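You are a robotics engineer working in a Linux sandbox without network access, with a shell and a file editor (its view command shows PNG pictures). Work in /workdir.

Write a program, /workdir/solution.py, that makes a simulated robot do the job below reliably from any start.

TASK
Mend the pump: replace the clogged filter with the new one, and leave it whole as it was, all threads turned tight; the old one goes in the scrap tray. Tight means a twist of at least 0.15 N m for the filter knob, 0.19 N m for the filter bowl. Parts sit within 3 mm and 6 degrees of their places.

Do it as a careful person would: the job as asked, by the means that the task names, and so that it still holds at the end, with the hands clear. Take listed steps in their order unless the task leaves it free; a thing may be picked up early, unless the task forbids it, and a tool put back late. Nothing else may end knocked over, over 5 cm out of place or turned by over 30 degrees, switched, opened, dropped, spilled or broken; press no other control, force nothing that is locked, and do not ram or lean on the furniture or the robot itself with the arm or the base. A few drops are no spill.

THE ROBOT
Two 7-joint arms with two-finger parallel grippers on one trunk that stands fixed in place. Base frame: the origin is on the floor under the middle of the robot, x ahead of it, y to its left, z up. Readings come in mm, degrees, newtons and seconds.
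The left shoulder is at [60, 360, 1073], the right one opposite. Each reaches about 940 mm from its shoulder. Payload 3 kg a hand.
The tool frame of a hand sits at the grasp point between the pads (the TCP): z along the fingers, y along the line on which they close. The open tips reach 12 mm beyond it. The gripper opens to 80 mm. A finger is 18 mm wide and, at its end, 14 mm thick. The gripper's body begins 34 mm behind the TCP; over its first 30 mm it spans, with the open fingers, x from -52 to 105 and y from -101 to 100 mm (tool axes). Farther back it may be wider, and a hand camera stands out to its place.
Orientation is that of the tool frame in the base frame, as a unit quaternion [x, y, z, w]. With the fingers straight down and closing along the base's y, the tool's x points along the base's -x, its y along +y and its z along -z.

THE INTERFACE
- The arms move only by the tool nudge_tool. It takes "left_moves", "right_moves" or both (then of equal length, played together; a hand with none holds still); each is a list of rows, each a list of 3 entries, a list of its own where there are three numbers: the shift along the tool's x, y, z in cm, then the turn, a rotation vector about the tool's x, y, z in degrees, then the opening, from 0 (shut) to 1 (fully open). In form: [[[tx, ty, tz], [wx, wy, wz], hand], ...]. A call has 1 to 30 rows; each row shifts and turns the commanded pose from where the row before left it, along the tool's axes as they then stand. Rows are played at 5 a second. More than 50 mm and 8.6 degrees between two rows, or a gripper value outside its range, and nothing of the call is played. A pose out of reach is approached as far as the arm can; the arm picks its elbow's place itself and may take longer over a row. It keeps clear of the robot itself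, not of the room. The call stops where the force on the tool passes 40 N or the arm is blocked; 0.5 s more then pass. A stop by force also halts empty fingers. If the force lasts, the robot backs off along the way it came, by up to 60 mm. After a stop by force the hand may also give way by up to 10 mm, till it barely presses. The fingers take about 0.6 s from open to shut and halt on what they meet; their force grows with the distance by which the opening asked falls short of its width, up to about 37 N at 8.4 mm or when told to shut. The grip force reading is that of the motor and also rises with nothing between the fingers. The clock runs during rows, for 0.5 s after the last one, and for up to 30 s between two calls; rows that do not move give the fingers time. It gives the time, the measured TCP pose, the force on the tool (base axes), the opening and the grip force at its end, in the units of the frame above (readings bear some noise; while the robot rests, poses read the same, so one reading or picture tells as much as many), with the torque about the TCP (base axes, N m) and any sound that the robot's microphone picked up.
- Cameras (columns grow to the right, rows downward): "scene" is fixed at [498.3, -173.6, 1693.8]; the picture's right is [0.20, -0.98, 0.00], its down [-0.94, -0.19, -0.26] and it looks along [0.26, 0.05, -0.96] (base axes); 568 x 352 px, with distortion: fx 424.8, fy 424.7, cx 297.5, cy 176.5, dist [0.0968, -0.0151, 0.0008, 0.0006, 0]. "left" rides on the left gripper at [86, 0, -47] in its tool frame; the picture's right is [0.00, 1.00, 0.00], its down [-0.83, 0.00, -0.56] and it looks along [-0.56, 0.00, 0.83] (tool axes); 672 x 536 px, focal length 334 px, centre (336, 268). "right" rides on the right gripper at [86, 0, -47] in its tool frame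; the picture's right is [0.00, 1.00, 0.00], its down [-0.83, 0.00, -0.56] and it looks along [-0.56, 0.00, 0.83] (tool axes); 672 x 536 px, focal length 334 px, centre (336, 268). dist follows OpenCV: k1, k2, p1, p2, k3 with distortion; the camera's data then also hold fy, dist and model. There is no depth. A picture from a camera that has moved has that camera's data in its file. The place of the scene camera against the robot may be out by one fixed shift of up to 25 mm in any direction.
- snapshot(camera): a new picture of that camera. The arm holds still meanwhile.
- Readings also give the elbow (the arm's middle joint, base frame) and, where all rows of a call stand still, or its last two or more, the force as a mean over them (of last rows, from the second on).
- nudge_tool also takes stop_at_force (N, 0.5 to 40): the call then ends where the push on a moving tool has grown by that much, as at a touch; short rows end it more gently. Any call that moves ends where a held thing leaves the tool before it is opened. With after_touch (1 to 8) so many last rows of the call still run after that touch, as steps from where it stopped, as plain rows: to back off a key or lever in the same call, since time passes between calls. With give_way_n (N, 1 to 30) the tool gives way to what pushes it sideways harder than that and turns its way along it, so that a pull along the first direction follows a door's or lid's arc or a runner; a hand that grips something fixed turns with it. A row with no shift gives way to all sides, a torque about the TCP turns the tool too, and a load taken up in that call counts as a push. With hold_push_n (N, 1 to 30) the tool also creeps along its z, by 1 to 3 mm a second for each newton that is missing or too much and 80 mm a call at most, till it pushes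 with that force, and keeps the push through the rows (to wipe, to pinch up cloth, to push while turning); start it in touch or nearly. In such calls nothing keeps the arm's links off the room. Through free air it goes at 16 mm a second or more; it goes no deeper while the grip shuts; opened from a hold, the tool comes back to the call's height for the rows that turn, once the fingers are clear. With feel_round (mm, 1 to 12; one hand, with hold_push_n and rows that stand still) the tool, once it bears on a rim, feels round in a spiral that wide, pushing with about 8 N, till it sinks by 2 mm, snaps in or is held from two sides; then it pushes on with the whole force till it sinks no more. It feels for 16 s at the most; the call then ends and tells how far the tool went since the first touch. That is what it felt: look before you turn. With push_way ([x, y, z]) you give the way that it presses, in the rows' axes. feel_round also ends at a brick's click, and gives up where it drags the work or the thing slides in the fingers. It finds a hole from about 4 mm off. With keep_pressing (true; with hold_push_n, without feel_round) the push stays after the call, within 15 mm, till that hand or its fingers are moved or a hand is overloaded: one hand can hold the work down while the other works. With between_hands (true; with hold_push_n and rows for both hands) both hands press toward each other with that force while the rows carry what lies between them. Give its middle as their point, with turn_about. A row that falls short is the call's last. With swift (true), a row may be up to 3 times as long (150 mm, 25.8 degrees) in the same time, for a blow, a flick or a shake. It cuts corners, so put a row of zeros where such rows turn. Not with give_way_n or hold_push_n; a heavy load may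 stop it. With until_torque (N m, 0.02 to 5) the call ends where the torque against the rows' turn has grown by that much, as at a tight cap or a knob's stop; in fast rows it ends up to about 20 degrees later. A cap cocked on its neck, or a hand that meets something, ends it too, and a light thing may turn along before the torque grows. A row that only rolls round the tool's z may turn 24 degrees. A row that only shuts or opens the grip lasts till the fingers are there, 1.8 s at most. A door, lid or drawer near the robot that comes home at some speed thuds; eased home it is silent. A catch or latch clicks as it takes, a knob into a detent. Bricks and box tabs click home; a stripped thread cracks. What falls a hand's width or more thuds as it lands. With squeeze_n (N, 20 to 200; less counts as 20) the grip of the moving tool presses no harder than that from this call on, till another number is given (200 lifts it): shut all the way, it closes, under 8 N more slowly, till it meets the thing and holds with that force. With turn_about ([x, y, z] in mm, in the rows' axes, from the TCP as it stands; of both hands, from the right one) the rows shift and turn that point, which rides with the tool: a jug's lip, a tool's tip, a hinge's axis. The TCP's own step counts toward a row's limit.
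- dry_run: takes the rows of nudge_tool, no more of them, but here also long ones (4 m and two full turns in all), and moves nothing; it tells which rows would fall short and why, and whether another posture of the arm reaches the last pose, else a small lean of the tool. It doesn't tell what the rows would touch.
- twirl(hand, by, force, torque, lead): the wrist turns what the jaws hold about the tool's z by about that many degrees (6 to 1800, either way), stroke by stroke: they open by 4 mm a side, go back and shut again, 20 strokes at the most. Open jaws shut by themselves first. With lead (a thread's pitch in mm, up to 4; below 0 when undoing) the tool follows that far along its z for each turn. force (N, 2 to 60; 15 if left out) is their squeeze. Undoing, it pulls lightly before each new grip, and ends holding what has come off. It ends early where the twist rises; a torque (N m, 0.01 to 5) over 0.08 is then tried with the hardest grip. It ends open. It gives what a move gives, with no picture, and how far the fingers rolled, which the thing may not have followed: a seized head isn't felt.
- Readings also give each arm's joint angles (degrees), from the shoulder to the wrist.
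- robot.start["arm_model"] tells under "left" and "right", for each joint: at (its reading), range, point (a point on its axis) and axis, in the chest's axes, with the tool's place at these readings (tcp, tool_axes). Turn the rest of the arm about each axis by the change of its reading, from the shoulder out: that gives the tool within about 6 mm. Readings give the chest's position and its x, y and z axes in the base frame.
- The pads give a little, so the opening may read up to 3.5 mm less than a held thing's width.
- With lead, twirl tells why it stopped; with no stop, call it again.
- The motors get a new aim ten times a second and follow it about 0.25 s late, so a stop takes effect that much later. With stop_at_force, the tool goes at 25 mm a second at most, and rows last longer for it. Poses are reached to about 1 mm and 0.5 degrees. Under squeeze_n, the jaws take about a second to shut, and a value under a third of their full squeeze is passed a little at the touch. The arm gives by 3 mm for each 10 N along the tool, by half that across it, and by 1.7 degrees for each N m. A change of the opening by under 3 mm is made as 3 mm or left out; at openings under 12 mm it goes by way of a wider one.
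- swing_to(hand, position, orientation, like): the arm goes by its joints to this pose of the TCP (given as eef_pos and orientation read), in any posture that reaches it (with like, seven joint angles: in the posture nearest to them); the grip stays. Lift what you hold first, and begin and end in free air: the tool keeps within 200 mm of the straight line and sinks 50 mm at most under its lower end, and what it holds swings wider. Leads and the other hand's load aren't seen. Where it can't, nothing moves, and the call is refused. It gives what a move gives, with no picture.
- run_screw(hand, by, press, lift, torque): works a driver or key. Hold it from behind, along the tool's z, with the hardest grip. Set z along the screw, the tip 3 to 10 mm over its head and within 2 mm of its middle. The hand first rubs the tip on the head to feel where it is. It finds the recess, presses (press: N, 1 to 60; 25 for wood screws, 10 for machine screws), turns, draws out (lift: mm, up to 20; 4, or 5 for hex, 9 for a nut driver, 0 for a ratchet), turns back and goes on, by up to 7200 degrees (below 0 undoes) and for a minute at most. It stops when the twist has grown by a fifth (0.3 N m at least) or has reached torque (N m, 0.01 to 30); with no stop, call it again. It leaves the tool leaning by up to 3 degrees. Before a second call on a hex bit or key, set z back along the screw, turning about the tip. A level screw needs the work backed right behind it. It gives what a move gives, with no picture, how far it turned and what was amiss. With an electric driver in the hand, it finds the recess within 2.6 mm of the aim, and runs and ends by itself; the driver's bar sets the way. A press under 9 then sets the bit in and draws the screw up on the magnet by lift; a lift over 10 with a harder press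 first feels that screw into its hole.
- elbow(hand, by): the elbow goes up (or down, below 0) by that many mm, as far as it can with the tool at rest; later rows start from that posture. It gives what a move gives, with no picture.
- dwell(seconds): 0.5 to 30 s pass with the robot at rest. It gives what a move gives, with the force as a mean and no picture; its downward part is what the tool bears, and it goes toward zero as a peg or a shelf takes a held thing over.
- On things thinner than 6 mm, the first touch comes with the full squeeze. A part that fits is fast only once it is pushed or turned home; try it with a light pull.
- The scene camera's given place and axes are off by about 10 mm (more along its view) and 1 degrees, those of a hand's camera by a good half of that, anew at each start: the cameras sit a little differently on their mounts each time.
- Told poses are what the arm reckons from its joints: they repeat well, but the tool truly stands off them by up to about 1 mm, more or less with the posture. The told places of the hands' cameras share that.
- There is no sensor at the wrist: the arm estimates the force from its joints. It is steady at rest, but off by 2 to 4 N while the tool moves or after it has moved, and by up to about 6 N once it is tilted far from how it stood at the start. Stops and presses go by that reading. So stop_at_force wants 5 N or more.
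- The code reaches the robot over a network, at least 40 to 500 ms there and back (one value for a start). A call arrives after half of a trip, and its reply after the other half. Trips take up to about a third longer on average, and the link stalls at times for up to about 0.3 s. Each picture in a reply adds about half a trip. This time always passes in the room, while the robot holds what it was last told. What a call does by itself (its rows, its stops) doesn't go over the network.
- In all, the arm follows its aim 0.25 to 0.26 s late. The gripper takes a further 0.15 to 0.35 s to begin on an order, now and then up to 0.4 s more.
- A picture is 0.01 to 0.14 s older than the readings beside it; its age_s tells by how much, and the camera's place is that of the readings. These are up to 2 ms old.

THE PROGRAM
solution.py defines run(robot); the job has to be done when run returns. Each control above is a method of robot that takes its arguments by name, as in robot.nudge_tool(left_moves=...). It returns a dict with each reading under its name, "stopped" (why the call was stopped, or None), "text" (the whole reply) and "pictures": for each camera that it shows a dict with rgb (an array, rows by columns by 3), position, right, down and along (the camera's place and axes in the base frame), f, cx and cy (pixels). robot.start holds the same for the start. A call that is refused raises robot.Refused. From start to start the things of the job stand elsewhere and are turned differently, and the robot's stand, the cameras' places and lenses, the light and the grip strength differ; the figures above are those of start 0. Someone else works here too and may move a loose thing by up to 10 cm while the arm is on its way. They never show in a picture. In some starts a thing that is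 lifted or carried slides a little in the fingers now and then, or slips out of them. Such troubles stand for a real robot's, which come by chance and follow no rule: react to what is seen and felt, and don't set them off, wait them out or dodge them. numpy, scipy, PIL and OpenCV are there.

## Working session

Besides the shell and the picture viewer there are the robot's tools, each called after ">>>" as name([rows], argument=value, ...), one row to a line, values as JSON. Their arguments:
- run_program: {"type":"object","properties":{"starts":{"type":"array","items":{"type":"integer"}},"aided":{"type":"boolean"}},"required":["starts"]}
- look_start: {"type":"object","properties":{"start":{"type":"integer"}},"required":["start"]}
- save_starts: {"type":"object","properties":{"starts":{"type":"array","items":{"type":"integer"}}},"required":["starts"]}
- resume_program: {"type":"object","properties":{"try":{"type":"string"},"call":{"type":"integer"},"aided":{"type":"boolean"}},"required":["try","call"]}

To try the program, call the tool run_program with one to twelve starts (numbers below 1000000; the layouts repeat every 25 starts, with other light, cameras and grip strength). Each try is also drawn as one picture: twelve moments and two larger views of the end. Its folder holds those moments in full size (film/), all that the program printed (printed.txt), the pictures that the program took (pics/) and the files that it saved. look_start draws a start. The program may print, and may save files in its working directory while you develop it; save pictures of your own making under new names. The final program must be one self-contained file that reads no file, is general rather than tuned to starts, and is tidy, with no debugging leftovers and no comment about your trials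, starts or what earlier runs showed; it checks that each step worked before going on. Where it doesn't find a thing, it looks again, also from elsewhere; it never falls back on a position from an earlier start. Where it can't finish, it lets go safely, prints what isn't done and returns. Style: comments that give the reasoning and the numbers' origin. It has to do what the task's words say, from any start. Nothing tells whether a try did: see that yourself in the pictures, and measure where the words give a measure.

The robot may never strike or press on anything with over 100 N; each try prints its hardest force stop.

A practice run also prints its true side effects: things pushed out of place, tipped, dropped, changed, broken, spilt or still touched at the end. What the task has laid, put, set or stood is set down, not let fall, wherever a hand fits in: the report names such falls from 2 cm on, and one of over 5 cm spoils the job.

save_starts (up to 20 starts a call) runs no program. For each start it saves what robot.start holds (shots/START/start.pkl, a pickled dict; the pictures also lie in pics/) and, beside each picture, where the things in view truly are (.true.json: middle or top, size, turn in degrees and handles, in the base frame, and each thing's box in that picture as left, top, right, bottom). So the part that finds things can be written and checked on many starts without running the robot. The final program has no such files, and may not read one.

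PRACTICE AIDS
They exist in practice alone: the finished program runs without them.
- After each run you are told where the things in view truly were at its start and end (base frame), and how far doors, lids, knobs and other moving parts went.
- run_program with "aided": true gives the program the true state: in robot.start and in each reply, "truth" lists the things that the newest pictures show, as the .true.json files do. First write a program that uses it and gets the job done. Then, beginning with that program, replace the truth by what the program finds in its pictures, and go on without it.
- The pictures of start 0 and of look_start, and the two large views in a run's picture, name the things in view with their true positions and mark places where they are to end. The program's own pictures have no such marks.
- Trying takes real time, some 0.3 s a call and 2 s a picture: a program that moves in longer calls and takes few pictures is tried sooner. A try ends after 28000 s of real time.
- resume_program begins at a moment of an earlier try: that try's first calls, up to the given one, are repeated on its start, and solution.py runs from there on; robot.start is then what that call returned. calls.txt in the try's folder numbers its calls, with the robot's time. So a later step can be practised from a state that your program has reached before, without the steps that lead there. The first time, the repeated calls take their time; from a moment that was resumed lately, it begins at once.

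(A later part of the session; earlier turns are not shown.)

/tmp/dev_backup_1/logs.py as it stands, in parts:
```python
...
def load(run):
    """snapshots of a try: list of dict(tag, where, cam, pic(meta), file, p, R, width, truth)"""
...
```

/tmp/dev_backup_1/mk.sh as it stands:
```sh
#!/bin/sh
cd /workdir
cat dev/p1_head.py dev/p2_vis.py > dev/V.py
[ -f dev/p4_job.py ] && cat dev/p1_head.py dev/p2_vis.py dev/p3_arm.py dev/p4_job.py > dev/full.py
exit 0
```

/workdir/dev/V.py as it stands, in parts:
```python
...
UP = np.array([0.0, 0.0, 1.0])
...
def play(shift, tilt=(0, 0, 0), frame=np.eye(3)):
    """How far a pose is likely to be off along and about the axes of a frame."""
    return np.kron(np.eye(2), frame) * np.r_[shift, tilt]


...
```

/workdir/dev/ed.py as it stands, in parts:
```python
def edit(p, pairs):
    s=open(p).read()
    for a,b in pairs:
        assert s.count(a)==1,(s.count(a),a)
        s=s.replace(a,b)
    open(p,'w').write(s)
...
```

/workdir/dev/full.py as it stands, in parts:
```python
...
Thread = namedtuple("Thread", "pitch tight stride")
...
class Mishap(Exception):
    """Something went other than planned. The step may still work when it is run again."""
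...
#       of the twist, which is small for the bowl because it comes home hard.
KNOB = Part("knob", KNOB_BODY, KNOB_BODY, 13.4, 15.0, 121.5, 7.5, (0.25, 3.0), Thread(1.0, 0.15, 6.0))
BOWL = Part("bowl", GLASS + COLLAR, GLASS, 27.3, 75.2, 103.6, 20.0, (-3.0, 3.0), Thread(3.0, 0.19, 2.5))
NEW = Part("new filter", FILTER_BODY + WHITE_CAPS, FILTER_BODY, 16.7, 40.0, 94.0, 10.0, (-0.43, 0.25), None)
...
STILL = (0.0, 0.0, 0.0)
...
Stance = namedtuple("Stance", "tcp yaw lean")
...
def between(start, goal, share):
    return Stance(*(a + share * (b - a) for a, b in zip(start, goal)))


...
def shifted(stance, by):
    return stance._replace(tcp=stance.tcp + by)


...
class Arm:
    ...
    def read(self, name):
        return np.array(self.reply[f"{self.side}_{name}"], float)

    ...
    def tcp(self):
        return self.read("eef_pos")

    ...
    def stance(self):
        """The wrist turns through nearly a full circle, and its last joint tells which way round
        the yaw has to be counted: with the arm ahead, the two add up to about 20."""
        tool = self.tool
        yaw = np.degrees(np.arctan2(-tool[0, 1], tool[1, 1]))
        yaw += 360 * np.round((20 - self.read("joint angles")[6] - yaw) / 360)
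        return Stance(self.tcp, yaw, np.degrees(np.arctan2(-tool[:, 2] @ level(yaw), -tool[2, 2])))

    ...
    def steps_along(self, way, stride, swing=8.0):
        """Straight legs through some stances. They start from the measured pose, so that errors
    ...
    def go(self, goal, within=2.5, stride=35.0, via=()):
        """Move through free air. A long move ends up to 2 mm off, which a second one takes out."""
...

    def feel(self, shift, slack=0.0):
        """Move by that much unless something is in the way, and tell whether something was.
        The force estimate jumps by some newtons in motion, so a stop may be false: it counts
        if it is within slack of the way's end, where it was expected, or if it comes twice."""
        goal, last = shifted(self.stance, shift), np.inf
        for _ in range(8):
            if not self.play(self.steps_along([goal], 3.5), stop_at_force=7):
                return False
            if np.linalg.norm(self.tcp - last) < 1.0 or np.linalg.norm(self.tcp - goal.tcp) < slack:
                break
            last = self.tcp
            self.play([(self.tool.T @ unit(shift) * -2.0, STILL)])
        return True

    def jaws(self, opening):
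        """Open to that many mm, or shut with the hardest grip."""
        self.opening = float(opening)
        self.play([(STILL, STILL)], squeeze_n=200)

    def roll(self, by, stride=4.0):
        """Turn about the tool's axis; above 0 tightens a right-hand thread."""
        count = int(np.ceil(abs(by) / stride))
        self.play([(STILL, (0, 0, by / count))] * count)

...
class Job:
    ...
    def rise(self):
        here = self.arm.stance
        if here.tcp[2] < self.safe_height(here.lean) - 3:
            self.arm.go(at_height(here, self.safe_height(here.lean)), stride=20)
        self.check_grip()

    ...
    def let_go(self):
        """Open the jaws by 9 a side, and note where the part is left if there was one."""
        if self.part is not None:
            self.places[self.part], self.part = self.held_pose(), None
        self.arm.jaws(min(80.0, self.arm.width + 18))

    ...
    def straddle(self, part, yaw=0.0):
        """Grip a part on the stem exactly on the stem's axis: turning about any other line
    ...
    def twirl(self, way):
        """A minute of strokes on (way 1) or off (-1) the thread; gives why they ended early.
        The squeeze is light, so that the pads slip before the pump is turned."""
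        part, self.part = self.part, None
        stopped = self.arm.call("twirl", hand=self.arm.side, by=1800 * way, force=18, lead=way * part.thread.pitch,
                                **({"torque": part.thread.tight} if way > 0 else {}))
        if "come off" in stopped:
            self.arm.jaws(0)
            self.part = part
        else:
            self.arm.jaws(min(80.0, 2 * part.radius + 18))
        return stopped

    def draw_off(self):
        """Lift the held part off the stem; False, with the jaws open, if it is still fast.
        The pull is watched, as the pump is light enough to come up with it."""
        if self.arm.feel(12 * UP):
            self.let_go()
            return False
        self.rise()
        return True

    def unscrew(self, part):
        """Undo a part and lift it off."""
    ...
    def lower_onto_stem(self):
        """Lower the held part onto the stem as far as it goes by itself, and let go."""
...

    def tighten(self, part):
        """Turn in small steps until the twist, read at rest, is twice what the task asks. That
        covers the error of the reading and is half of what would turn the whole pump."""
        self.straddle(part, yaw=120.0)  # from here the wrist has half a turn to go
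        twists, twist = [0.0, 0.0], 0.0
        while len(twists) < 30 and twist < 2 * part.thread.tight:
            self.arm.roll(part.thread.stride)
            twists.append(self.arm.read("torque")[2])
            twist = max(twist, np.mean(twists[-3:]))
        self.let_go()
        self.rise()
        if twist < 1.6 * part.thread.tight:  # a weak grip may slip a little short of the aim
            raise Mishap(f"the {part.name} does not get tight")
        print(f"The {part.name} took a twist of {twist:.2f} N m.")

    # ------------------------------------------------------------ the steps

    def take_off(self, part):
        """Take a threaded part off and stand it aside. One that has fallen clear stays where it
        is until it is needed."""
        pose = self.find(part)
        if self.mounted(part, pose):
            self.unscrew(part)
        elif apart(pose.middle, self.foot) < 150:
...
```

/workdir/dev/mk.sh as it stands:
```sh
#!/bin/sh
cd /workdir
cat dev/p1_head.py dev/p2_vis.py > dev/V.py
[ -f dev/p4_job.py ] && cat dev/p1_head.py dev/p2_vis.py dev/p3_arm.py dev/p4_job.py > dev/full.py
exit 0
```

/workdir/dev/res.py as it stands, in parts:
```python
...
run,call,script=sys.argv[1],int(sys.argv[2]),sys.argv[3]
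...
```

```bash
cd /workdir && cat > dev/x_jam.py <<'E'
def body(job, robot):
    arm = job.arm
    def truth():
        rep = robot.snapshot(camera="right")
        return [(t["centre"][2], t["yaw"]) for t in rep["truth"] if t["name"] in ("filter bowl", "vacuum therapy pump")]
    def st(tag, s=""): print(tag, round(float(arm.tcp[2]),1), arm.read("wrist_force"), arm.read("torque")[2], round(arm.stance.yaw), s[:60])
    home = Stance(arm.tcp, 0.0, 0.0)
    def slow():
        out = []
        for _ in range(10):
            arm.play([((0,0,-0.5),STILL)]); out.append((round(float(arm.tcp[2]-z0),1), float(arm.read("wrist_force")[2])))
            if arm.tcp[2] - z0 > 0.5 * len(out) - 0.3 and len(out) > 3: break
        print("  slow", out)
    z0 = arm.tcp[2]; slow(); print(truth())
    for rnd in range(6):
        arm.go(shifted(arm.stance, 6*UP)); arm.feel(-14*UP, 20)
        arm.play([((0,0,0.1),(0,0,12))]*5)
        arm.jaws(70); arm.go(home, within=0.7); arm.jaws(0)
        s = arm.call("twirl", hand="right", by=-400, force=18, lead=-3.0 if rnd % 2 else -1.5, torque=0.19); st("twirl", s); print("   ", arm.reply["text"].split("rolled:")[1][:24].replace("\n"," "), truth())
        if "come off" in s:
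            arm.jaws(0); arm.go(shifted(home, 8*UP)); continue
        arm.jaws(70); arm.go(home, within=0.7); arm.jaws(0)
        z0 = arm.tcp[2]
        if rnd < 4:
            s = arm.play([((0,0,-3.0),STILL)]*4, stop_at_force=7); st("  feel", s)
            if not s: continue
        z0 = arm.tcp[2]; slow(); print(truth())
E
python3 dev/res.py 023_start24 46 dev/x_jam.py
```

```text
built from jaws<take<straddle<unscrew<take_off
```

>>> resume_program(try="023_start24", call=46, aided=true)

```text
start 24: the program ran to its end; ended at 390 s after 82 calls; force stops 0; side effects: vf bowl is still touched; picture: runs/027_start24/film.png
truly, at the start (base frame, mm): vacuum therapy pump middle [810.0, -133.0, 802.0], turned -114.0 degrees; filter middle [792.0, -389.0, 764.0], turned -79.0 degrees; filter knob middle [795.0, -166.0, 861.0], turned -114.0 degrees; filter bowl middle [795.0, -166.0, 844.0], turned -114.0 degrees; clogged filter middle [795.0, -166.0, 834.0], turned -114.0 degrees; scrap top [772.0, 79.0, 744.0], turned -82.0 degrees; scrap tray middle [772.0, 79.0, 754.0], turned -82.0 degrees
truly, at the end (base frame, mm): vacuum therapy pump middle [806.0, -136.0, 802.0], turned -109.0 degrees; filter middle [792.0, -389.0, 764.0], turned -79.0 degrees; filter knob middle [794.0, -170.0, 861.0], turned -109.0 degrees; filter bowl middle [793.0, -167.0, 856.0], turned -3.0 degrees; clogged filter middle [794.0, -170.0, 834.0], turned -109.0 degrees; scrap top [772.0, 79.0, 744.0], turned -82.0 degrees; spares tray middle [840.0, -350.0, 746.0], turned -79.0 degrees; leaflet middle [1075.0, -170.0, 873.0], turned -91.0 degrees; scrap tray middle [772.0, 79.0, 754.0], turned -82.0 degrees
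  slow [(0.0, 0.3), (0.0, 0.3), (0.0, 0.3), (1.4, -0.5), (1.4, -0.6), (2.4, 0.1), (3.0, -0.5), (3.8, -1.0)]
[(802.0, -112.0), (853.0, -29.0)]
twirl 870.5 [-0.6  0.7  0.9] -0.28 53 the twist at the wrist rose to the torque asked for
     -231.0 strokes: 4 stopp [(802.0, -111.0), (850.0, 130.0)]
  feel 870.8 [0.3 0.9 0.6] -0.2 0 stopped in row 3 (right hand): the force on the tool changed
  slow [(0.8, -0.4), (0.8, -0.4), (1.4, -0.8), (1.4, -0.6), (2.4, -0.7)]
[(802.0, -111.0), (852.0, 130.0)]
twirl 876.5 [ 0.1 -0.9 -0.5] -0.06 220 it has come off its thread and is still held
     -220.0 strokes: 2 stopp [(802.0, -111.0), (855.0, -70.0)]
twirl 876.1 [ 0.2  0.4 -0.9] -0.22 220 it has come off its thread and is still held
     -220.0 strokes: 2 stopp [(802.0, -111.0), (855.0, -129.0)]
twirl 877.0 [ 0.7  0.3 -1.2] -0.2 220 it has come off its thread and is still held
     -220.0 strokes: 2 stopp [(802.0, -111.0), (855.0, 171.0)]
twirl 876.6 [ 0.4  0.1 -1.2] -0.26 220 it has come off its thread and is still held
     -400.0 strokes: 5 stopp [(802.0, -109.0), (855.0, -82.0)]
twirl 877.6 [ 0.3  0.4 -1.2] -0.12 220 it has come off its thread and is still held
     -220.0 strokes: 2 stopp [(802.0, -109.0), (856.0, -143.0)]
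```

```bash
cd /workdir && python3 - <<'E'
import pickle,glob,re,numpy as np
for r in sorted(glob.glob('runs/02[13]_*')+glob.glob('runs/018_*')):
    log=pickle.load(open(r+'/log.pkl','rb'))
    seq=[];part=None
    for i,(n,kw,rep) in enumerate(log):
        tag=kw.get('_tag','')
        if tag.startswith('jaws<take<straddle<tighten'):
            seq=[rep['right_torque'][2]]; pre=[l[2]['right_torque'][2] for l in log[i-3:i] if 'right_torque' in l[2]]; g=rep['right_grasp_force']; i0=i
        if tag.startswith('roll<tighten'):
            seq.append(rep['right_torque'][2]); part=kw['_job']['part']
        if tag.startswith('jaws<let_go<tighten'):
            print(r[5:],i0,part,'g',g,'pre',[int(x*100) for x in pre],'|',' '.join(str(int(round(x*100))) for x in seq),'| open',int(rep['right_torque'][2]*100))
E
```

```text
021_start1 248 knob g 35.6 pre [-10, -11, -4] | -3 32 12 23 28 42 | open 6
021_start1 300 bowl g 36.2 pre [-7, 10, 14] | 18 32 28 32 46 38 | open 9
021_start15 229 knob g 29.6 pre [9, 21, 14] | 13 13 18 40 38 | open 27
021_start15 280 bowl g 29.5 pre [23, 23, 16] | 20 42 54 43 | open 11
021_start16 223 knob g 38.8 pre [-14, -21, -19] | -19 18 0 -17 19 25 24 30 24 16 14 6 -30 0 56 37 | open -4
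021_start16 289 bowl g 38.7 pre [-10, -13, -2] | -1 19 21 24 30 37 84 | open -6
021_start18 296 knob g 38.4 pre [10, 15, 12] | 15 7 34 40 51 | open 7
021_start18 347 bowl g 38.2 pre [-8, 4, 5] | 2 33 23 25 26 93 | open -13
021_start9 311 knob g 31.1 pre [1, -2, -3] | 8 40 27 20 4 17 36 44 | open -8
021_start9 370 bowl g 30.5 pre [-2, 3, -3] | 0 26 38 34 27 85 | open -1
023_start17 274 knob g 26.7 pre [-3, -4, -4] | -7 13 -15 20 12 13 31 33 26 | open -15
023_start17 330 bowl g 27.2 pre [-7, 18, 17] | 18 43 47 55 | open 18
023_start19 219 knob g 36.3 pre [9, 13, 14] | -5 27 34 55 | open 11
023_start19 269 bowl g 35.7 pre [19, 7, 12] | 13 38 39 41 | open 8
023_start2 226 knob g 31.0 pre [12, 9, 6] | 4 -3 22 31 51 | open -1
023_start2 277 bowl g 31.1 pre [8, 14, 8] | 6 41 44 37 | open 5
023_start20 206 knob g 35.0 pre [10, 12, 7] | 16 40 41 52 | open -4
023_start20 258 bowl g 35.2 pre [7, 2, 10] | 12 28 41 39 51 | open 15
023_start21 219 knob g 28.8 pre [4, -10, 3] | -3 20 16 9 17 5 29 31 44 | open -16
023_start21 276 bowl g 28.7 pre [11, -7, -10] | -25 15 6 10 20 14 59 96 | open -8
023_start22 220 knob g 42.0 pre [3, 3, 7] | 0 52 66 | open 9
023_start22 267 bowl g 41.9 pre [5, 12, -1] | 3 33 41 43 | open 10
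023_start23 234 knob g 32.1 pre [13, 10, 4] | 1 35 38 30 | open 1
023_start23 283 bowl g 32.1 pre [-3, 8, 5] | 3 32 29 37 41 40 | open 4
023_start24 237 knob g 33.0 pre [-33, -26, -24] | -25 -12 -16 4 14 13 15 15 19 14 5 -12 -11 28 6 4 -2 -3 -19 12 34 24 8 0 -19 24 24 1 5 | open -21
023_start24 294 knob g 33.3 pre [-14, -14, -12] | -25 25 34 19 18 -5 -23 8 19 9 -4 -18 -16 17 34 16 7 -9 1 15 36 4 0 -3 -3 -13 31 9 5 | open -25
023_start24 366 bowl g 33.2 pre [-7, -6, -8] | -7 22 17 21 22 20 75 | open -14
```

```bash
cd /workdir && python3 dev/trace.py runs/023_start24 218 240 -f | cut -c1-170; python3 dev/trace.py runs/023_start24 264 272 -f | cut -c1-170; python3 dev/trace.py runs/023_start24 320 330 -f | cut -c1-170; python3 - <<'E'
import pickle,glob,re
for r in sorted(glob.glob('/workdir/runs/02[13]_*')+glob.glob('/workdir/runs/018_*')):
    log=pickle.load(open(r+'/log.pkl','rb'))
    print(r[14:], [(i,l) for i,(n,kw,rep) in enumerate(log) for l in rep.get('text','').split('\n') if re.search('sound|heard|click|crack|thud',l)])
    out=[]
    for i,(n,kw,rep) in enumerate(log):
        if n=='snapshot' and 'put_on' in kw['_tag']:
            T={t['name']:t for t in rep.get('truth') or []}
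            if 'vacuum therapy pump' in T and ('tighten' in kw['_tag'] or kw['_tag']=='visit_stem<put_on'):
                p=T['vacuum therapy pump']['yaw']
                out.append((i,kw['_tag'][11:22],[(k[7:],int((T[k]['yaw']-p)%360)) for k in ('filter knob','filter bowl') if k in T and abs(T[k]['centre'][0]-kw['_job']['foot'][0])<5]))
    print('    ',out[1:])
E
```

```text
218 nudge go<take<straddle<screw_home<put_on t=732 p=[ 794.8 -166.1  868.9] y=0 l=0 w=48.7 F=[ 0.3 -0.5 -0.7] Tz=-0.09
219 nudge jaws<take<straddle<screw_home<put_on t=734 p=[ 794.8 -165.8  868.9] y=0 l=0 w=27.0 F=[ 0.6  1.6 -1.3] Tz=-0.13
220 twirl twirl<screw_home<put_on t=760 p=[ 795.2 -165.9  868.5] y=66 l=0 w=42.6 F=[ 0.   0.6 -0.4] Tz=-0.19 STOP the twist at the wrist rose to the torque asked for
221 nudge jaws<twirl<screw_home<put_on t=761 p=[ 795.2 -165.9  868.5] y=66 l=0 w=45.8 F=[-0.3  0.4 -0.4] Tz=-0.22
222 nudge go<rise<over<feel_top<screw_home<put_on t=762 p=[ 794.6 -165.6  929.6] y=66 l=0 w=45.8 F=[-0.5  0.3 -0.9] Tz=-0.23
223 nudge go<over<feel_top<screw_home<put_on t=765 p=[ 795.3 -166.1  930.5] y=0 l=0 w=45.8 F=[ 0.7  1.  -0.7] Tz=-0.18
224 nudge jaws<feel_top<screw_home<put_on t=767 p=[ 795.3 -166.   930.8] y=0 l=0 w=0.0 F=[ 0.6  1.1 -1.2] Tz=-0.16
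225 nudge go<feel_top<screw_home<put_on t=768 p=[ 795.3 -165.8  896.4] y=0 l=0 w=0.0 F=[ 0.1  0.4 -0.2] Tz=-0.19
226 nudge feel<feel_top<screw_home<put_on t=771 p=[ 795.7 -166.   881.1] y=-0 l=0 w=0.0 F=[-0.1  0.5  0.6] Tz=-0.22 STOP stopped in row 7 (right hand): the force on the t
227 nudge feel<feel_top<screw_home<put_on t=772 p=[ 795.8 -166.2  883.2] y=-0 l=0 w=0.0 F=[-0.5  0.9  0.2] Tz=-0.27
228 nudge feel<feel_top<screw_home<put_on t=773 p=[ 795.7 -166.2  881.1] y=0 l=0 w=0.0 F=[0.1 0.2 0.7] Tz=-0.17 STOP stopped in row 3 (right hand): the force on the tool 
229 nudge go<feel_top<screw_home<put_on t=774 p=[ 795.2 -166.9  895.4] y=0 l=0 w=79.5 F=[ 0.  -1.  -0.9] Tz=-0.17
230 nudge go<rise<feel_top<screw_home<put_on t=776 p=[ 795.6 -166.8  930.9] y=0 l=0 w=79.5 F=[-1.1 -0.7 -0.5] Tz=-0.15
231 nudge go<over<visit_stem<straddle<tighten<put_on t=780 p=[ 795.1 -164.7  929.8] y=120 l=0 w=79.5 F=[ 0.  -0.3  0.1] Tz=-0.15
232 snaps visit_stem<straddle<tighten<put_on foot=[ 795.2 -165.9  740.1] P[789,-130,802]y-80 N[796,-167,834] K[795,-166,861] B[689,-101,777] O[757,81,764]
233 nudge go<straddle<tighten<put_on t=782 p=[ 795.5 -166.8  887.3] y=120 l=0 w=48.4 F=[ 0.1  0.7 -0.3] Tz=-0.32
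234 nudge go<straddle<tighten<put_on t=783 p=[ 795.4 -165.9  888.2] y=120 l=0 w=48.4 F=[ 0.4  0.  -1.1] Tz=-0.33
235 nudge feel<take<straddle<tighten<put_on t=785 p=[ 796.1 -166.4  868.9] y=120 l=0 w=48.4 F=[0.5 1.5 1. ] Tz=-0.26
236 nudge go<take<straddle<tighten<put_on t=786 p=[ 795.9 -166.6  868.2] y=120 l=0 w=48.4 F=[ 0.6  0.1 -0.4] Tz=-0.24
237 nudge jaws<take<straddle<tighten<put_on t=787 p=[ 795.7 -166.8  868.3] y=120 l=0 w=27.0 F=[-1.  -0.2  0.7] Tz=-0.25
238 nudge roll<tighten<put_on t=788 p=[ 796.1 -167.4  868.3] y=114 l=0 w=27.0 F=[-0.6 -0.4 -0.5] Tz=-0.12
239 nudge roll<tighten<put_on t=789 p=[ 795.7 -166.9  868.4] y=108 l=0 w=26.4 F=[ 0.9  0.3 -0.1] Tz=-0.16
240 nudge roll<tighten<put_on t=790 p=[ 795.6 -166.9  868.4] y=103 l=0 w=26.1 F=[-0.8 -1.5  0.9] Tz=0.04
264 nudge roll<tighten<put_on t=819 p=[ 796.4 -166.6  868.7] y=-41 l=0 w=27.0 F=[2.9 1.  0.2] Tz=0.01
265 nudge roll<tighten<put_on t=820 p=[ 796.4 -166.8  868.7] y=-47 l=0 w=27.0 F=[-0.6 -0.2 -0.6] Tz=0.05
266 nudge jaws<let_go<tighten<put_on t=822 p=[ 796.4 -166.7  868.7] y=-48 l=0 w=44.9 F=[-0.3  0.  -0.7] Tz=-0.21
267 nudge go<rise<tighten<put_on t=823 p=[ 796.1 -166.9  930.1] y=-48 l=0 w=44.9 F=[ 0.   0.4 -1.4] Tz=-0.02
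268 dwell recover t=825 p=[ 796.  -167.   929.9] y=-48 l=0 w=44.9 F=[-0.1  0.7 -1.4] Tz=-0.06
269 nudge jaws<let_go<recover t=827 p=[ 796.  -167.   929.9] y=-48 l=0 w=62.9 F=[ 0.1  1.  -1.4] Tz=-0.03
270 nudge go<over<visit_stem<find<put_on t=829 p=[ 795.8 -166.4  929.6] y=0 l=0 w=62.9 F=[-1.   0.7  0.1] Tz=-0.21
271 snaps visit_stem<find<put_on foot=[ 795.7 -166.4  740.1] P[789,-131,802]y-80 N[796,-167,834] K[795,-166,861] B[689,-101,777] O[757,81,764]
272 nudge go<over<visit_stem<straddle<screw_home<put_on t=830 p=[ 794.9 -165.5  931.1] y=-0 l=0 w=62.9 F=[ 0.   0.4 -0.9] Tz=-0.27
320 nudge roll<tighten<put_on t=906 p=[ 795.6 -166.1  868.5] y=-35 l=0 w=26.1 F=[ 0.3 -0.8 -0.5] Tz=0.31
321 nudge roll<tighten<put_on t=907 p=[ 795.7 -166.2  868.5] y=-41 l=0 w=26.7 F=[-1.2  0.1 -1.1] Tz=0.09
322 nudge roll<tighten<put_on t=908 p=[ 795.6 -166.2  868.5] y=-47 l=0 w=27.0 F=[1.  0.5 0.5] Tz=0.05
323 nudge jaws<let_go<tighten<put_on t=910 p=[ 795.6 -166.2  868.5] y=-48 l=0 w=44.9 F=[0.4 0.7 0.8] Tz=-0.25
324 nudge go<rise<tighten<put_on t=912 p=[ 795.2 -166.4  929.6] y=-48 l=0 w=44.9 F=[-0.3  0.3 -0.9] Tz=-0.26
325 nudge go<over<visit_stem<put_on t=914 p=[ 796.3 -166.7  930.2] y=-0 l=0 w=44.9 F=[ 0.8 -0.6 -0.1] Tz=-0.05
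326 snaps visit_stem<put_on foot=[ 795.6 -166.3  740.1] P[789,-131,802]y-80 N[796,-167,834] K[795,-166,861] B[689,-101,777] O[757,81,764]
327 nudge go<over<find<put_on t=916 p=[670.  -98.7 939.1] y=-0 l=0 w=44.9 F=[ 0.4  0.1 -0.9] Tz=-0.07
328 snaps find<put_on foot=[ 795.4 -166.4  740.1] P[789,-131,802]y-80 N[796,-167,834] K[795,-166,861] B[689,-101,777] O[757,81,764]
329 dry x1 OK
330 nudge go<over<pick_up<fetch<put_on t=919 p=[ 689.1 -100.9  930.1] y=0 l=0 w=78.9 F=[-0.5 -0.3  0.3] Tz=-0.13
018_start0 []
     [(215, 'tighten<put', [('knob', 190)]), (229, 'put_on', [('knob', 175)]), (309, 'tighten<put', [('knob', 175), ('bowl', 168)]), (324, 'put_on', [('knob', 175), ('bowl', 162)])]
018_start3 []
     [(263, 'tighten<put', [('knob', 222)]), (280, 'put_on', [('knob', 209)]), (324, 'tighten<put', [('knob', 209), ('bowl', 176)]), (341, 'put_on', [('knob', 209), ('bowl', 166)])]
021_start1 []
     [(241, 'straddle<ti', [('knob', 280)]), (257, 'put_on', [('knob', 268)]), (296, 'straddle<ti', [('knob', 268), ('bowl', 193)]), (309, 'put_on', [('knob', 268), ('bowl', 181)])]
021_start15 []
     [(222, 'straddle<ti', [('knob', 301)]), (237, 'put_on', [('knob', 290)]), (276, 'straddle<ti', [('knob', 289), ('bowl', 187)]), (287, 'put_on', [('knob', 290), ('bowl', 181)])]
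021_start16 []
     [(218, 'straddle<ti', [('knob', 313)]), (242, 'put_on', [('knob', 289)]), (283, 'straddle<ti', [('knob', 289), ('bowl', 7)]), (299, 'put_on', [('knob', 289), ('bowl', 355)])]
021_start17 [(93, 'heard: thud, thud')]
     []
021_start18 []
     [(292, 'straddle<ti', [('knob', 171)]), (304, 'put_on', [('knob', 158)]), (343, 'straddle<ti', [('knob', 158), ('bowl', 189)]), (356, 'put_on', [('knob', 157), ('bowl', 178)])]
021_start9 []
     [(307, 'straddle<ti', [('knob', 277)]), (322, 'put_on', [('knob', 263)]), (366, 'straddle<ti', [('knob', 263), ('bowl', 288)]), (379, 'put_on', [('knob', 264), ('bowl', 278)])]
023_start17 []
     [(269, 'straddle<ti', [('knob', 263)]), (286, 'put_on', [('knob', 235)]), (326, 'straddle<ti', [('knob', 235), ('bowl', 248)]), (337, 'put_on', [('knob', 235), ('bowl', 241)])]
023_start19 []
     [(215, 'straddle<ti', [('knob', 272)]), (226, 'put_on', [('knob', 260)]), (264, 'straddle<ti', [('knob', 260), ('bowl', 194)]), (276, 'put_on', [('knob', 260), ('bowl', 187)])]
023_start2 []
     [(221, 'straddle<ti', [('knob', 274)]), (234, 'put_on', [('knob', 262)]), (273, 'straddle<ti', [('knob', 262), ('bowl', 191)]), (284, 'put_on', [('knob', 262), ('bowl', 184)])]
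023_start20 []
     [(202, 'straddle<ti', [('knob', 265)]), (213, 'put_on', [('knob', 250)]), (252, 'straddle<ti', [('knob', 250), ('bowl', 279)]), (266, 'put_on', [('knob', 250), ('bowl', 270)])]
023_start21 []
     [(215, 'straddle<ti', [('knob', 273)]), (231, 'put_on', [('knob', 253)]), (271, 'straddle<ti', [('knob', 254), ('bowl', 194)]), (287, 'put_on', [('knob', 254), ('bowl', 180)])]
023_start22 []
     [(215, 'straddle<ti', [('knob', 272)]), (226, 'put_on', [('knob', 261)]), (263, 'straddle<ti', [('knob', 261), ('bowl', 188)]), (274, 'put_on', [('knob', 261), ('bowl', 181)])]
023_start23 []
     [(230, 'straddle<ti', [('knob', 277)]), (241, 'put_on', [('knob', 267)]), (279, 'straddle<ti', [('knob', 267), ('bowl', 191)]), (292, 'put_on', [('knob', 267), ('bowl', 180)])]
023_start24 []
     [(232, 'straddle<ti', [('knob', 259)]), (290, 'straddle<ti', [('knob', 232)]), (326, 'put_on', [('knob', 228)]), (362, 'straddle<ti', [('knob', 228), ('bowl', 32)]), (376, 'put_on', [('knob', 229), ('bowl', 21)])]
```

```bash
cd /workdir && cat > dev/x_curve.py <<'E'
def body(job, robot):
    arm = job.arm; name = "filter " + job.part.name; r = job.part.radius
    def yaw():
        rep = robot.snapshot(camera="right"); T = {t["name"]: t for t in rep["truth"]}
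        return int((T[name]["yaw"] - T["vacuum therapy pump"]["yaw"]) % 360)
    def series(tag, by, n, look=0):
        out = []
        for k in range(n):
            arm.roll(by); out.append("%d" % round(100 * arm.read("torque")[2]) + ("(%d)" % yaw() if look and k % look == look - 1 else ""))
        print(tag, by, " ".join(out), "| yaw", round(arm.stance.yaw, 1))
    arm.jaws(2 * r + 18)
    series("free", -3, 6); series("free", 3, 24); series("free", -3, 24); series("free", 3, 6)
    arm.jaws(0); print("start", yaw())
    series("undo", -3, 14, 2); series("do", 3, 30, 2); series("undo", -3, 20, 2)
E
python3 dev/res.py 023_start24 237 dev/x_curve.py
```

```text
built from jaws<take<straddle<tighten<put_on
```

>>> resume_program(try="023_start24", call=237, aided=true)

```text
start 24: the program ran to its end; ended at 924 s after 159 calls; force stops 0; side effects: vf knob is still touched; picture: runs/028_start24/film.png
truly, at the start (base frame, mm): vacuum therapy pump middle [810.0, -133.0, 802.0], turned -114.0 degrees; filter middle [792.0, -389.0, 764.0], turned -79.0 degrees; filter knob middle [795.0, -166.0, 861.0], turned -114.0 degrees; filter bowl middle [795.0, -166.0, 844.0], turned -114.0 degrees; clogged filter middle [795.0, -166.0, 834.0], turned -114.0 degrees; scrap top [772.0, 79.0, 744.0], turned -82.0 degrees; scrap tray middle [772.0, 79.0, 754.0], turned -82.0 degrees
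truly, at the end (base frame, mm): vacuum therapy pump middle [789.0, -131.0, 802.0], turned -80.0 degrees; filter middle [796.0, -167.0, 834.0], turned -76.0 degrees; filter knob middle [795.0, -166.0, 862.0], turned -158.0 degrees; filter bowl middle [689.0, -101.0, 777.0], turned -59.0 degrees; clogged filter middle [757.0, 81.0, 764.0], turned -48.0 degrees; scrap top [772.0, 79.0, 744.0], turned -82.0 degrees; spares tray middle [840.0, -350.0, 746.0], turned -79.0 degrees; scrap tray middle [772.0, 79.0, 754.0], turned -82.0 degrees; leaflet middle [1075.0, -170.0, 873.0], turned -91.0 degrees
free -3 -15 -13 -19 -14 -24 -15 | yaw 138.3
free 3 -12 -15 -11 -16 -17 -17 -8 -23 -17 -12 -10 -13 -6 -7 -13 -11 -9 -18 -20 -15 -13 -12 -9 -23 | yaw 66.1
free -3 -24 -14 -19 -10 -8 -13 -20 -5 -12 -12 -12 -15 -22 -23 -22 -14 -10 -11 -11 -10 -11 -8 -7 -17 | yaw 138.2
free 3 -8 -2 -7 -19 -19 -6 | yaw 120.2
start 259
undo -3 -23 -15(264) -18 -22(271) -19 -17(276) -15 -8(283) -17 -20(289) -21 -12(295) -8 -16(301) | yaw 162.2
do 3 -16 -22(295) -25 -19(289) -10 -18(283) -14 -16(277) -15 -14(271) -16 -19(266) -15 -9(260) -5 -5(257) -13 -17(257) -2 -9(254) 4 18(249) 18 30(244) 21 37(239) 46 45(234) 30 18(234) | yaw 73.2
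undo -3 -19 -14(234) -46 -67(234) -64 -69(239) -66 -60(245) -53 -47(252) -39 -46(258) -33 -18(264) -19 -7(270) -22 -25(276) -29 -26(282) | yaw 132.4
```

```bash
cd /workdir && cat > dev/x_curve.py <<'E'
def body(job, robot):
    arm = job.arm; name = "filter " + job.part.name; r = job.part.radius
    def yaw():
        rep = robot.snapshot(camera="right"); T = {t["name"]: t for t in rep["truth"]}
        return int((T[name]["yaw"] - T["vacuum therapy pump"]["yaw"]) % 360)
    def series(tag, by, n, look=0, stop=9):
        out = []
        for k in range(n):
            arm.roll(by); tz = arm.read("torque")[2]; out.append("%d" % round(100 * tz) + ("(%d)" % yaw() if look and k % look == look - 1 or tz > stop else ""))
            if tz > stop: break
        print(tag, by, " ".join(out), "| yaw", round(arm.stance.yaw, 1))
    arm.jaws(2 * r + 18)
    series("free", -2.5, 6); series("free", 2.5, 12); series("free", -2.5, 6)
    arm.jaws(0); print("start", yaw())
    series("undo", -2.5, 14, 2); series("do", 2.5, 30, 2, 0.6); series("undo", -2.5, 20, 2)
E
python3 dev/res.py 023_start24 366 dev/x_curve.py
```

```text
built from jaws<take<straddle<tighten<put_on
```

>>> resume_program(try="023_start24", call=366, aided=true)

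```text
start 24: the program ran to its end; ended at 1129 s after 108 calls; force stops 0; side effects: vf bowl is still touched; picture: runs/029_start24/film.png
truly, at the start (base frame, mm): vacuum therapy pump middle [810.0, -133.0, 802.0], turned -114.0 degrees; filter middle [792.0, -389.0, 764.0], turned -79.0 degrees; filter knob middle [795.0, -166.0, 861.0], turned -114.0 degrees; filter bowl middle [795.0, -166.0, 844.0], turned -114.0 degrees; clogged filter middle [795.0, -166.0, 834.0], turned -114.0 degrees; scrap top [772.0, 79.0, 744.0], turned -82.0 degrees; scrap tray middle [772.0, 79.0, 754.0], turned -82.0 degrees
truly, at the end (base frame, mm): vacuum therapy pump middle [790.0, -130.0, 802.0], turned -82.0 degrees; filter middle [795.0, -167.0, 834.0], turned -78.0 degrees; filter knob middle [795.0, -166.0, 861.0], turned 147.0 degrees; filter bowl middle [795.0, -166.0, 844.0], turned -14.0 degrees; clogged filter middle [757.0, 81.0, 764.0], turned -48.0 degrees; scrap top [772.0, 79.0, 744.0], turned -82.0 degrees; spares tray middle [840.0, -350.0, 746.0], turned -79.0 degrees; scrap tray middle [772.0, 79.0, 754.0], turned -82.0 degrees; leaflet middle [1075.0, -170.0, 873.0], turned -91.0 degrees
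free -2.5 -7 -8 -11 -19 -18 -17 | yaw 135.0
free 2.5 -21 -15 -15 -19 -21 -18 -2 -2 2 5 9 9 | yaw 105.2
free -2.5 5 1 -7 -10 -15 -15 | yaw 119.9
start 32
undo -2.5 -36 -27(37) -25 -28(42) -25 -20(47) -20 -20(52) -21 -21(56) -21 -28(62) -28 -33(67) | yaw 154.9
do 2.5 -30 -27(62) -26 -25(57) -29 -21(52) -30 -23(47) -19 -17(42) -19 -15(37) -10 -16(32) -13 -10(27) -3 0(22) 15 66(20) | yaw 106.4
undo -2.5 -51 -56(23) -56 -54(28) -45 -41(33) -47 -41(38) -40 -33(43) -31 -27(48) -24 -21(53) -23 -28(58) -22 -19(63) -14 -16(68) | yaw 155.0
```

```bash
cd /workdir && cat > /tmp/e.py <<'E'
from ed import *
edit(A,[('''    def feel(self, shift, slack=0.0):''','''    def feel(self, shift, slack=0.0, stride=3.5):'''),
('''self.steps_along([goal], 3.5), stop_at_force=7)''','''self.steps_along([goal], stride), stop_at_force=7)''')])
edit(H,[('Thread(1.0, 0.15, 6.0)','Thread(1.0, 0.15, 4.0)'),('Thread(3.0, 0.19, 2.5)','Thread(3.0, 0.19, 1.5)')])
edit(J,[('''        """A minute of strokes on (way 1) or off (-1) the thread; gives why they ended early.
        The squeeze is light, so that the pads slip before the pump is turned."""
        part, self.part = self.part, None
        stopped = self.arm.call("twirl", hand=self.arm.side, by=1800 * way, force=18, lead=way * part.thread.pitch,
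                                **({"torque": part.thread.tight} if way > 0 else {}))
''','''        """A minute of strokes on (way 1) or off (-1) the thread; gives why they ended early.
        The twist is limited both ways: a part can also catch at the top of its thread, and
        0.8 N m turns the whole pump."""
        part, self.part = self.part, None
        stopped = self.arm.call("twirl", hand=self.arm.side, by=1800 * way, force=18,
                                lead=way * part.thread.pitch, torque=part.thread.tight)
'''),
('''        The pull is watched, as the pump is light enough to come up with it."""
        if self.arm.feel(12 * UP):''','''        The pull is watched, as the pump is light enough to come up with it, and it begins very
        slowly, as the last bit of a thread catches at a jerk."""
        if self.arm.feel(5 * UP, stride=0.3) or self.arm.feel(7 * UP):'''),
])
between(J,'    def tighten(self, part):','    # ------------------------------------------------------------ the steps','''    def tighten(self, part):
        """Turn on in small steps, reading the twist at rest. The reading has an offset that goes
        with the posture and wanders by 0.15 N m, so it is taken against the unloaded hand, and
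        the aim is three times what the task asks: still too little to turn the pump. The pads
        may slip on the knob before that; twice the task's twist has to be reached."""
        self.straddle(part, yaw=120.0)  # from here the wrist has half a turn to go
        readings = [self.arm.read("torque")[2]]
        while len(readings) <= 20 and readings[-1] - readings[0] < 3 * part.thread.tight:
            self.arm.roll(part.thread.stride)
            readings.append(self.arm.read("torque")[2])
        self.let_go()
        twist = max(readings) - (readings[0] + self.arm.read("torque")[2]) / 2
        self.rise()
        if twist < 2 * part.thread.tight:
            raise Mishap(f"the {part.name} does not get tight")
        print(f"The {part.name} took a twist of {twist:.2f} N m.")

''')
E
dev/py /tmp/e.py; cat dev/ed.py | head -30; dev/mk.sh; grep -n "def tighten" -A22 dev/full.py
cat > dev/x_jam.py <<'E'
def body(job, robot):
    job.part = None; job.arm.jaws(76); job.rise()
    job.unscrew(BOWL)
    print("off", job.arm.tcp)
E
python3 dev/res.py 023_start24 46 dev/x_jam.py
```

```text
def edit(p, pairs):
    s=open(p).read()
    for a,b in pairs:
        assert s.count(a)==1,(s.count(a),a)
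        s=s.replace(a,b)
    open(p,'w').write(s)
def between(p,start,end,new):
    s=open(p).read(); assert s.count(start)==1,(s.count(start),start); i=s.index(start); j=s.index(end,i) if end else len(s)
    open(p,'w').write(s[:i]+new+s[j:])
H,V,A,J=('/workdir/dev/'+n for n in ('p1_head.py','p2_vis.py','p3_arm.py','p4_job.py'))
1088:    def tighten(self, part):
1089-        """Turn on in small steps, reading the twist at rest. The reading has an offset that goes
1090-        with the posture and wanders by 0.15 N m, so it is taken against the unloaded hand, and
1091-        the aim is three times what the task asks: still too little to turn the pump. The pads
1092-        may slip on the knob before that; twice the task's twist has to be reached."""
1093-        self.straddle(part, yaw=120.0)  # from here the wrist has half a turn to go
1094-        readings = [self.arm.read("torque")[2]]
1095-        while len(readings) <= 20 and readings[-1] - readings[0] < 3 * part.thread.tight:
1096-            self.arm.roll(part.thread.stride)
1097-            readings.append(self.arm.read("torque")[2])
1098-        self.let_go()
1099-        twist = max(readings) - (readings[0] + self.arm.read("torque")[2]) / 2
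1100-        self.rise()
1101-        if twist < 2 * part.thread.tight:
1102-            raise Mishap(f"the {part.name} does not get tight")
1103-        print(f"The {part.name} took a twist of {twist:.2f} N m.")
1104-
1105-    # ------------------------------------------------------------ the steps
1106-
1107-    def take_off(self, part):
1108-        """Take a threaded part off and stand it aside. One that has fallen clear stays where it
1109-        is until it is needed."""
1110-        pose = self.find(part)
built from jaws<take<straddle<unscrew<take_off
```

>>> resume_program(try="023_start24", call=46, aided=true)

```text
start 24: the program ran to its end; ended at 183 s after 11 calls; force stops 0; side effects: vf bowl is still touched; picture: runs/030_start24/film.png
truly, at the start (base frame, mm): vacuum therapy pump middle [810.0, -133.0, 802.0], turned -114.0 degrees; filter middle [792.0, -389.0, 764.0], turned -79.0 degrees; filter knob middle [795.0, -166.0, 861.0], turned -114.0 degrees; filter bowl middle [795.0, -166.0, 844.0], turned -114.0 degrees; clogged filter middle [795.0, -166.0, 834.0], turned -114.0 degrees; scrap top [772.0, 79.0, 744.0], turned -82.0 degrees; scrap tray middle [772.0, 79.0, 754.0], turned -82.0 degrees
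truly, at the end (base frame, mm): vacuum therapy pump middle [806.0, -135.0, 802.0], turned -111.0 degrees; filter middle [792.0, -389.0, 764.0], turned -79.0 degrees; filter knob middle [793.0, -168.0, 861.0], turned -111.0 degrees; filter bowl middle [792.0, -169.0, 919.0], turned -29.0 degrees; clogged filter middle [793.0, -168.0, 834.0], turned -111.0 degrees; scrap top [772.0, 79.0, 744.0], turned -82.0 degrees; spares tray middle [840.0, -350.0, 746.0], turned -79.0 degrees; leaflet middle [1075.0, -170.0, 873.0], turned -91.0 degrees; scrap tray middle [772.0, 79.0, 754.0], turned -82.0 degrees
off [ 792.9 -168.9  940.3]
```

```bash
cd /workdir && cat > dev/x_jam.py <<'E'
def body(job, robot):
    arm = job.arm
    def truth():
        rep = robot.snapshot(camera="right"); T = {t["name"]: t for t in rep["truth"]}
        p = T["vacuum therapy pump"]; b = T["filter bowl"]
        return p["centre"][:2], p["yaw"], b["centre"][2], (b["yaw"] - p["yaw"]) % 360
    tw = job.twirl
    def twirl(way):
        s = tw(way); print("   twirl", s[:30], truth()); return s
    job.twirl = twirl
    if not ("come off" in job.twirl(-1) and job.draw_off()): job.unscrew(BOWL)
    print("off", truth())
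    for by in (130, 160, 190, 220, 250, 280):
        job.lower_onto_stem()
        job.straddle(BOWL, 200.0); arm.play([((0,0,by/30/120),(0,0,by/30))]*30); job.let_go(); job.rise()
        job.unscrew(BOWL); print("off", by, truth())
E
python3 dev/res.py 023_start24 35 dev/x_jam.py
```

```text
built from roll<unscrew<take_off
```

>>> resume_program(try="023_start24", call=35, aided=true)

```text
start 24: the program crashed; ended at 73 s after 0 calls; force stops 0; side effects: vf bowl is still touched; picture: runs/031_start24/film.png
truly, at the start (base frame, mm): vacuum therapy pump middle [810.0, -133.0, 802.0], turned -114.0 degrees; filter middle [792.0, -389.0, 764.0], turned -79.0 degrees; filter knob middle [795.0, -166.0, 861.0], turned -114.0 degrees; filter bowl middle [795.0, -166.0, 844.0], turned -114.0 degrees; clogged filter middle [795.0, -166.0, 834.0], turned -114.0 degrees; scrap top [772.0, 79.0, 744.0], turned -82.0 degrees; scrap tray middle [772.0, 79.0, 754.0], turned -82.0 degrees
truly, at the end (base frame, mm): vacuum therapy pump middle [810.0, -133.0, 802.0], turned -114.0 degrees; filter middle [792.0, -389.0, 764.0], turned -79.0 degrees; filter knob middle [795.0, -166.0, 861.0], turned -114.0 degrees; filter bowl middle [795.0, -166.0, 844.0], turned -74.0 degrees; clogged filter middle [795.0, -166.0, 834.0], turned -114.0 degrees; scrap top [772.0, 79.0, 744.0], turned -82.0 degrees; spares tray middle [840.0, -350.0, 746.0], turned -79.0 degrees; scrap tray middle [772.0, 79.0, 754.0], turned -82.0 degrees; leaflet middle [1075.0, -170.0, 873.0], turned -91.0 degrees
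Traceback (most recent call last):
  File "solution.py", line 1288, in run
    _run(w)
    ~~~~^^^
  File "solution.py", line 1237, in run
    body(_restore(robot), robot)
    ~~~~^^^^^^^^^^^^^^^^^^^^^^^^
  File "solution.py", line 1248, in body
    if not ("come off" in job.twirl(-1) and job.draw_off()): job.unscrew(BOWL)
                          ~~~~~~~~~^^^^
  File "solution.py", line 1246, in twirl
    s = tw(way); print("   twirl", s[:30], truth()); return s
  File "solution.py", line 1007, in twirl
    lead=way * part.thread.pitch, torque=part.thread.tight)
               ^^^^^^^^^^^
AttributeError: 'NoneType' object has no attribute 'thread'
```

```bash
cd /workdir && sed -i 's/^    tw = job.twirl/    job.part = BOWL; arm.opening = 0.0\n    tw = job.twirl/' dev/x_jam.py && python3 dev/res.py 023_start24 35 dev/x_jam.py
```

```text
built from roll<unscrew<take_off
```

>>> resume_program(try="023_start24", call=35, aided=true)

```text
start 24: the program ran to its end; ended at 700 s after 223 calls; force stops 0; side effects: vf bowl is still touched; picture: runs/032_start24/film.png
truly, at the start (base frame, mm): vacuum therapy pump middle [810.0, -133.0, 802.0], turned -114.0 degrees; filter middle [792.0, -389.0, 764.0], turned -79.0 degrees; filter knob middle [795.0, -166.0, 861.0], turned -114.0 degrees; filter bowl middle [795.0, -166.0, 844.0], turned -114.0 degrees; clogged filter middle [795.0, -166.0, 834.0], turned -114.0 degrees; scrap top [772.0, 79.0, 744.0], turned -82.0 degrees; scrap tray middle [772.0, 79.0, 754.0], turned -82.0 degrees
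truly, at the end (base frame, mm): vacuum therapy pump middle [807.0, -136.0, 802.0], turned -111.0 degrees; filter middle [792.0, -389.0, 764.0], turned -79.0 degrees; filter knob middle [794.0, -170.0, 861.0], turned -111.0 degrees; filter bowl middle [794.0, -170.0, 919.0], turned 22.0 degrees; clogged filter middle [794.0, -170.0, 834.0], turned -111.0 degrees; scrap top [772.0, 79.0, 744.0], turned -82.0 degrees; spares tray middle [840.0, -350.0, 746.0], turned -79.0 degrees; leaflet middle [1075.0, -170.0, 873.0], turned -91.0 degrees; scrap tray middle [772.0, 79.0, 754.0], turned -82.0 degrees
   twirl  ([808.0, -134.0], -113.0, 850.0, 83.0)
off ([808.0, -134.0], -113.0, 918.0, 81.0)
   twirl it has come off its thread and ([808.0, -134.0], -111.0, 855.0, 335.0)
off 130 ([808.0, -134.0], -111.0, 919.0, 335.0)
   twirl it has come off its thread and ([807.0, -135.0], -111.0, 855.0, 175.0)
off 160 ([807.0, -135.0], -111.0, 919.0, 175.0)
   twirl it has come off its thread and ([807.0, -136.0], -111.0, 855.0, 345.0)
off 190 ([807.0, -136.0], -111.0, 920.0, 345.0)
   twirl it has come off its thread and ([807.0, -136.0], -111.0, 856.0, 304.0)
off 220 ([807.0, -136.0], -111.0, 919.0, 304.0)
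   twirl it has come off its thread and ([807.0, -136.0], -111.0, 855.0, 234.0)
off 250 ([807.0, -136.0], -111.0, 918.0, 234.0)
   twirl it has come off its thread and ([807.0, -136.0], -111.0, 855.0, 133.0)
off 280 ([807.0, -136.0], -111.0, 919.0, 133.0)
```

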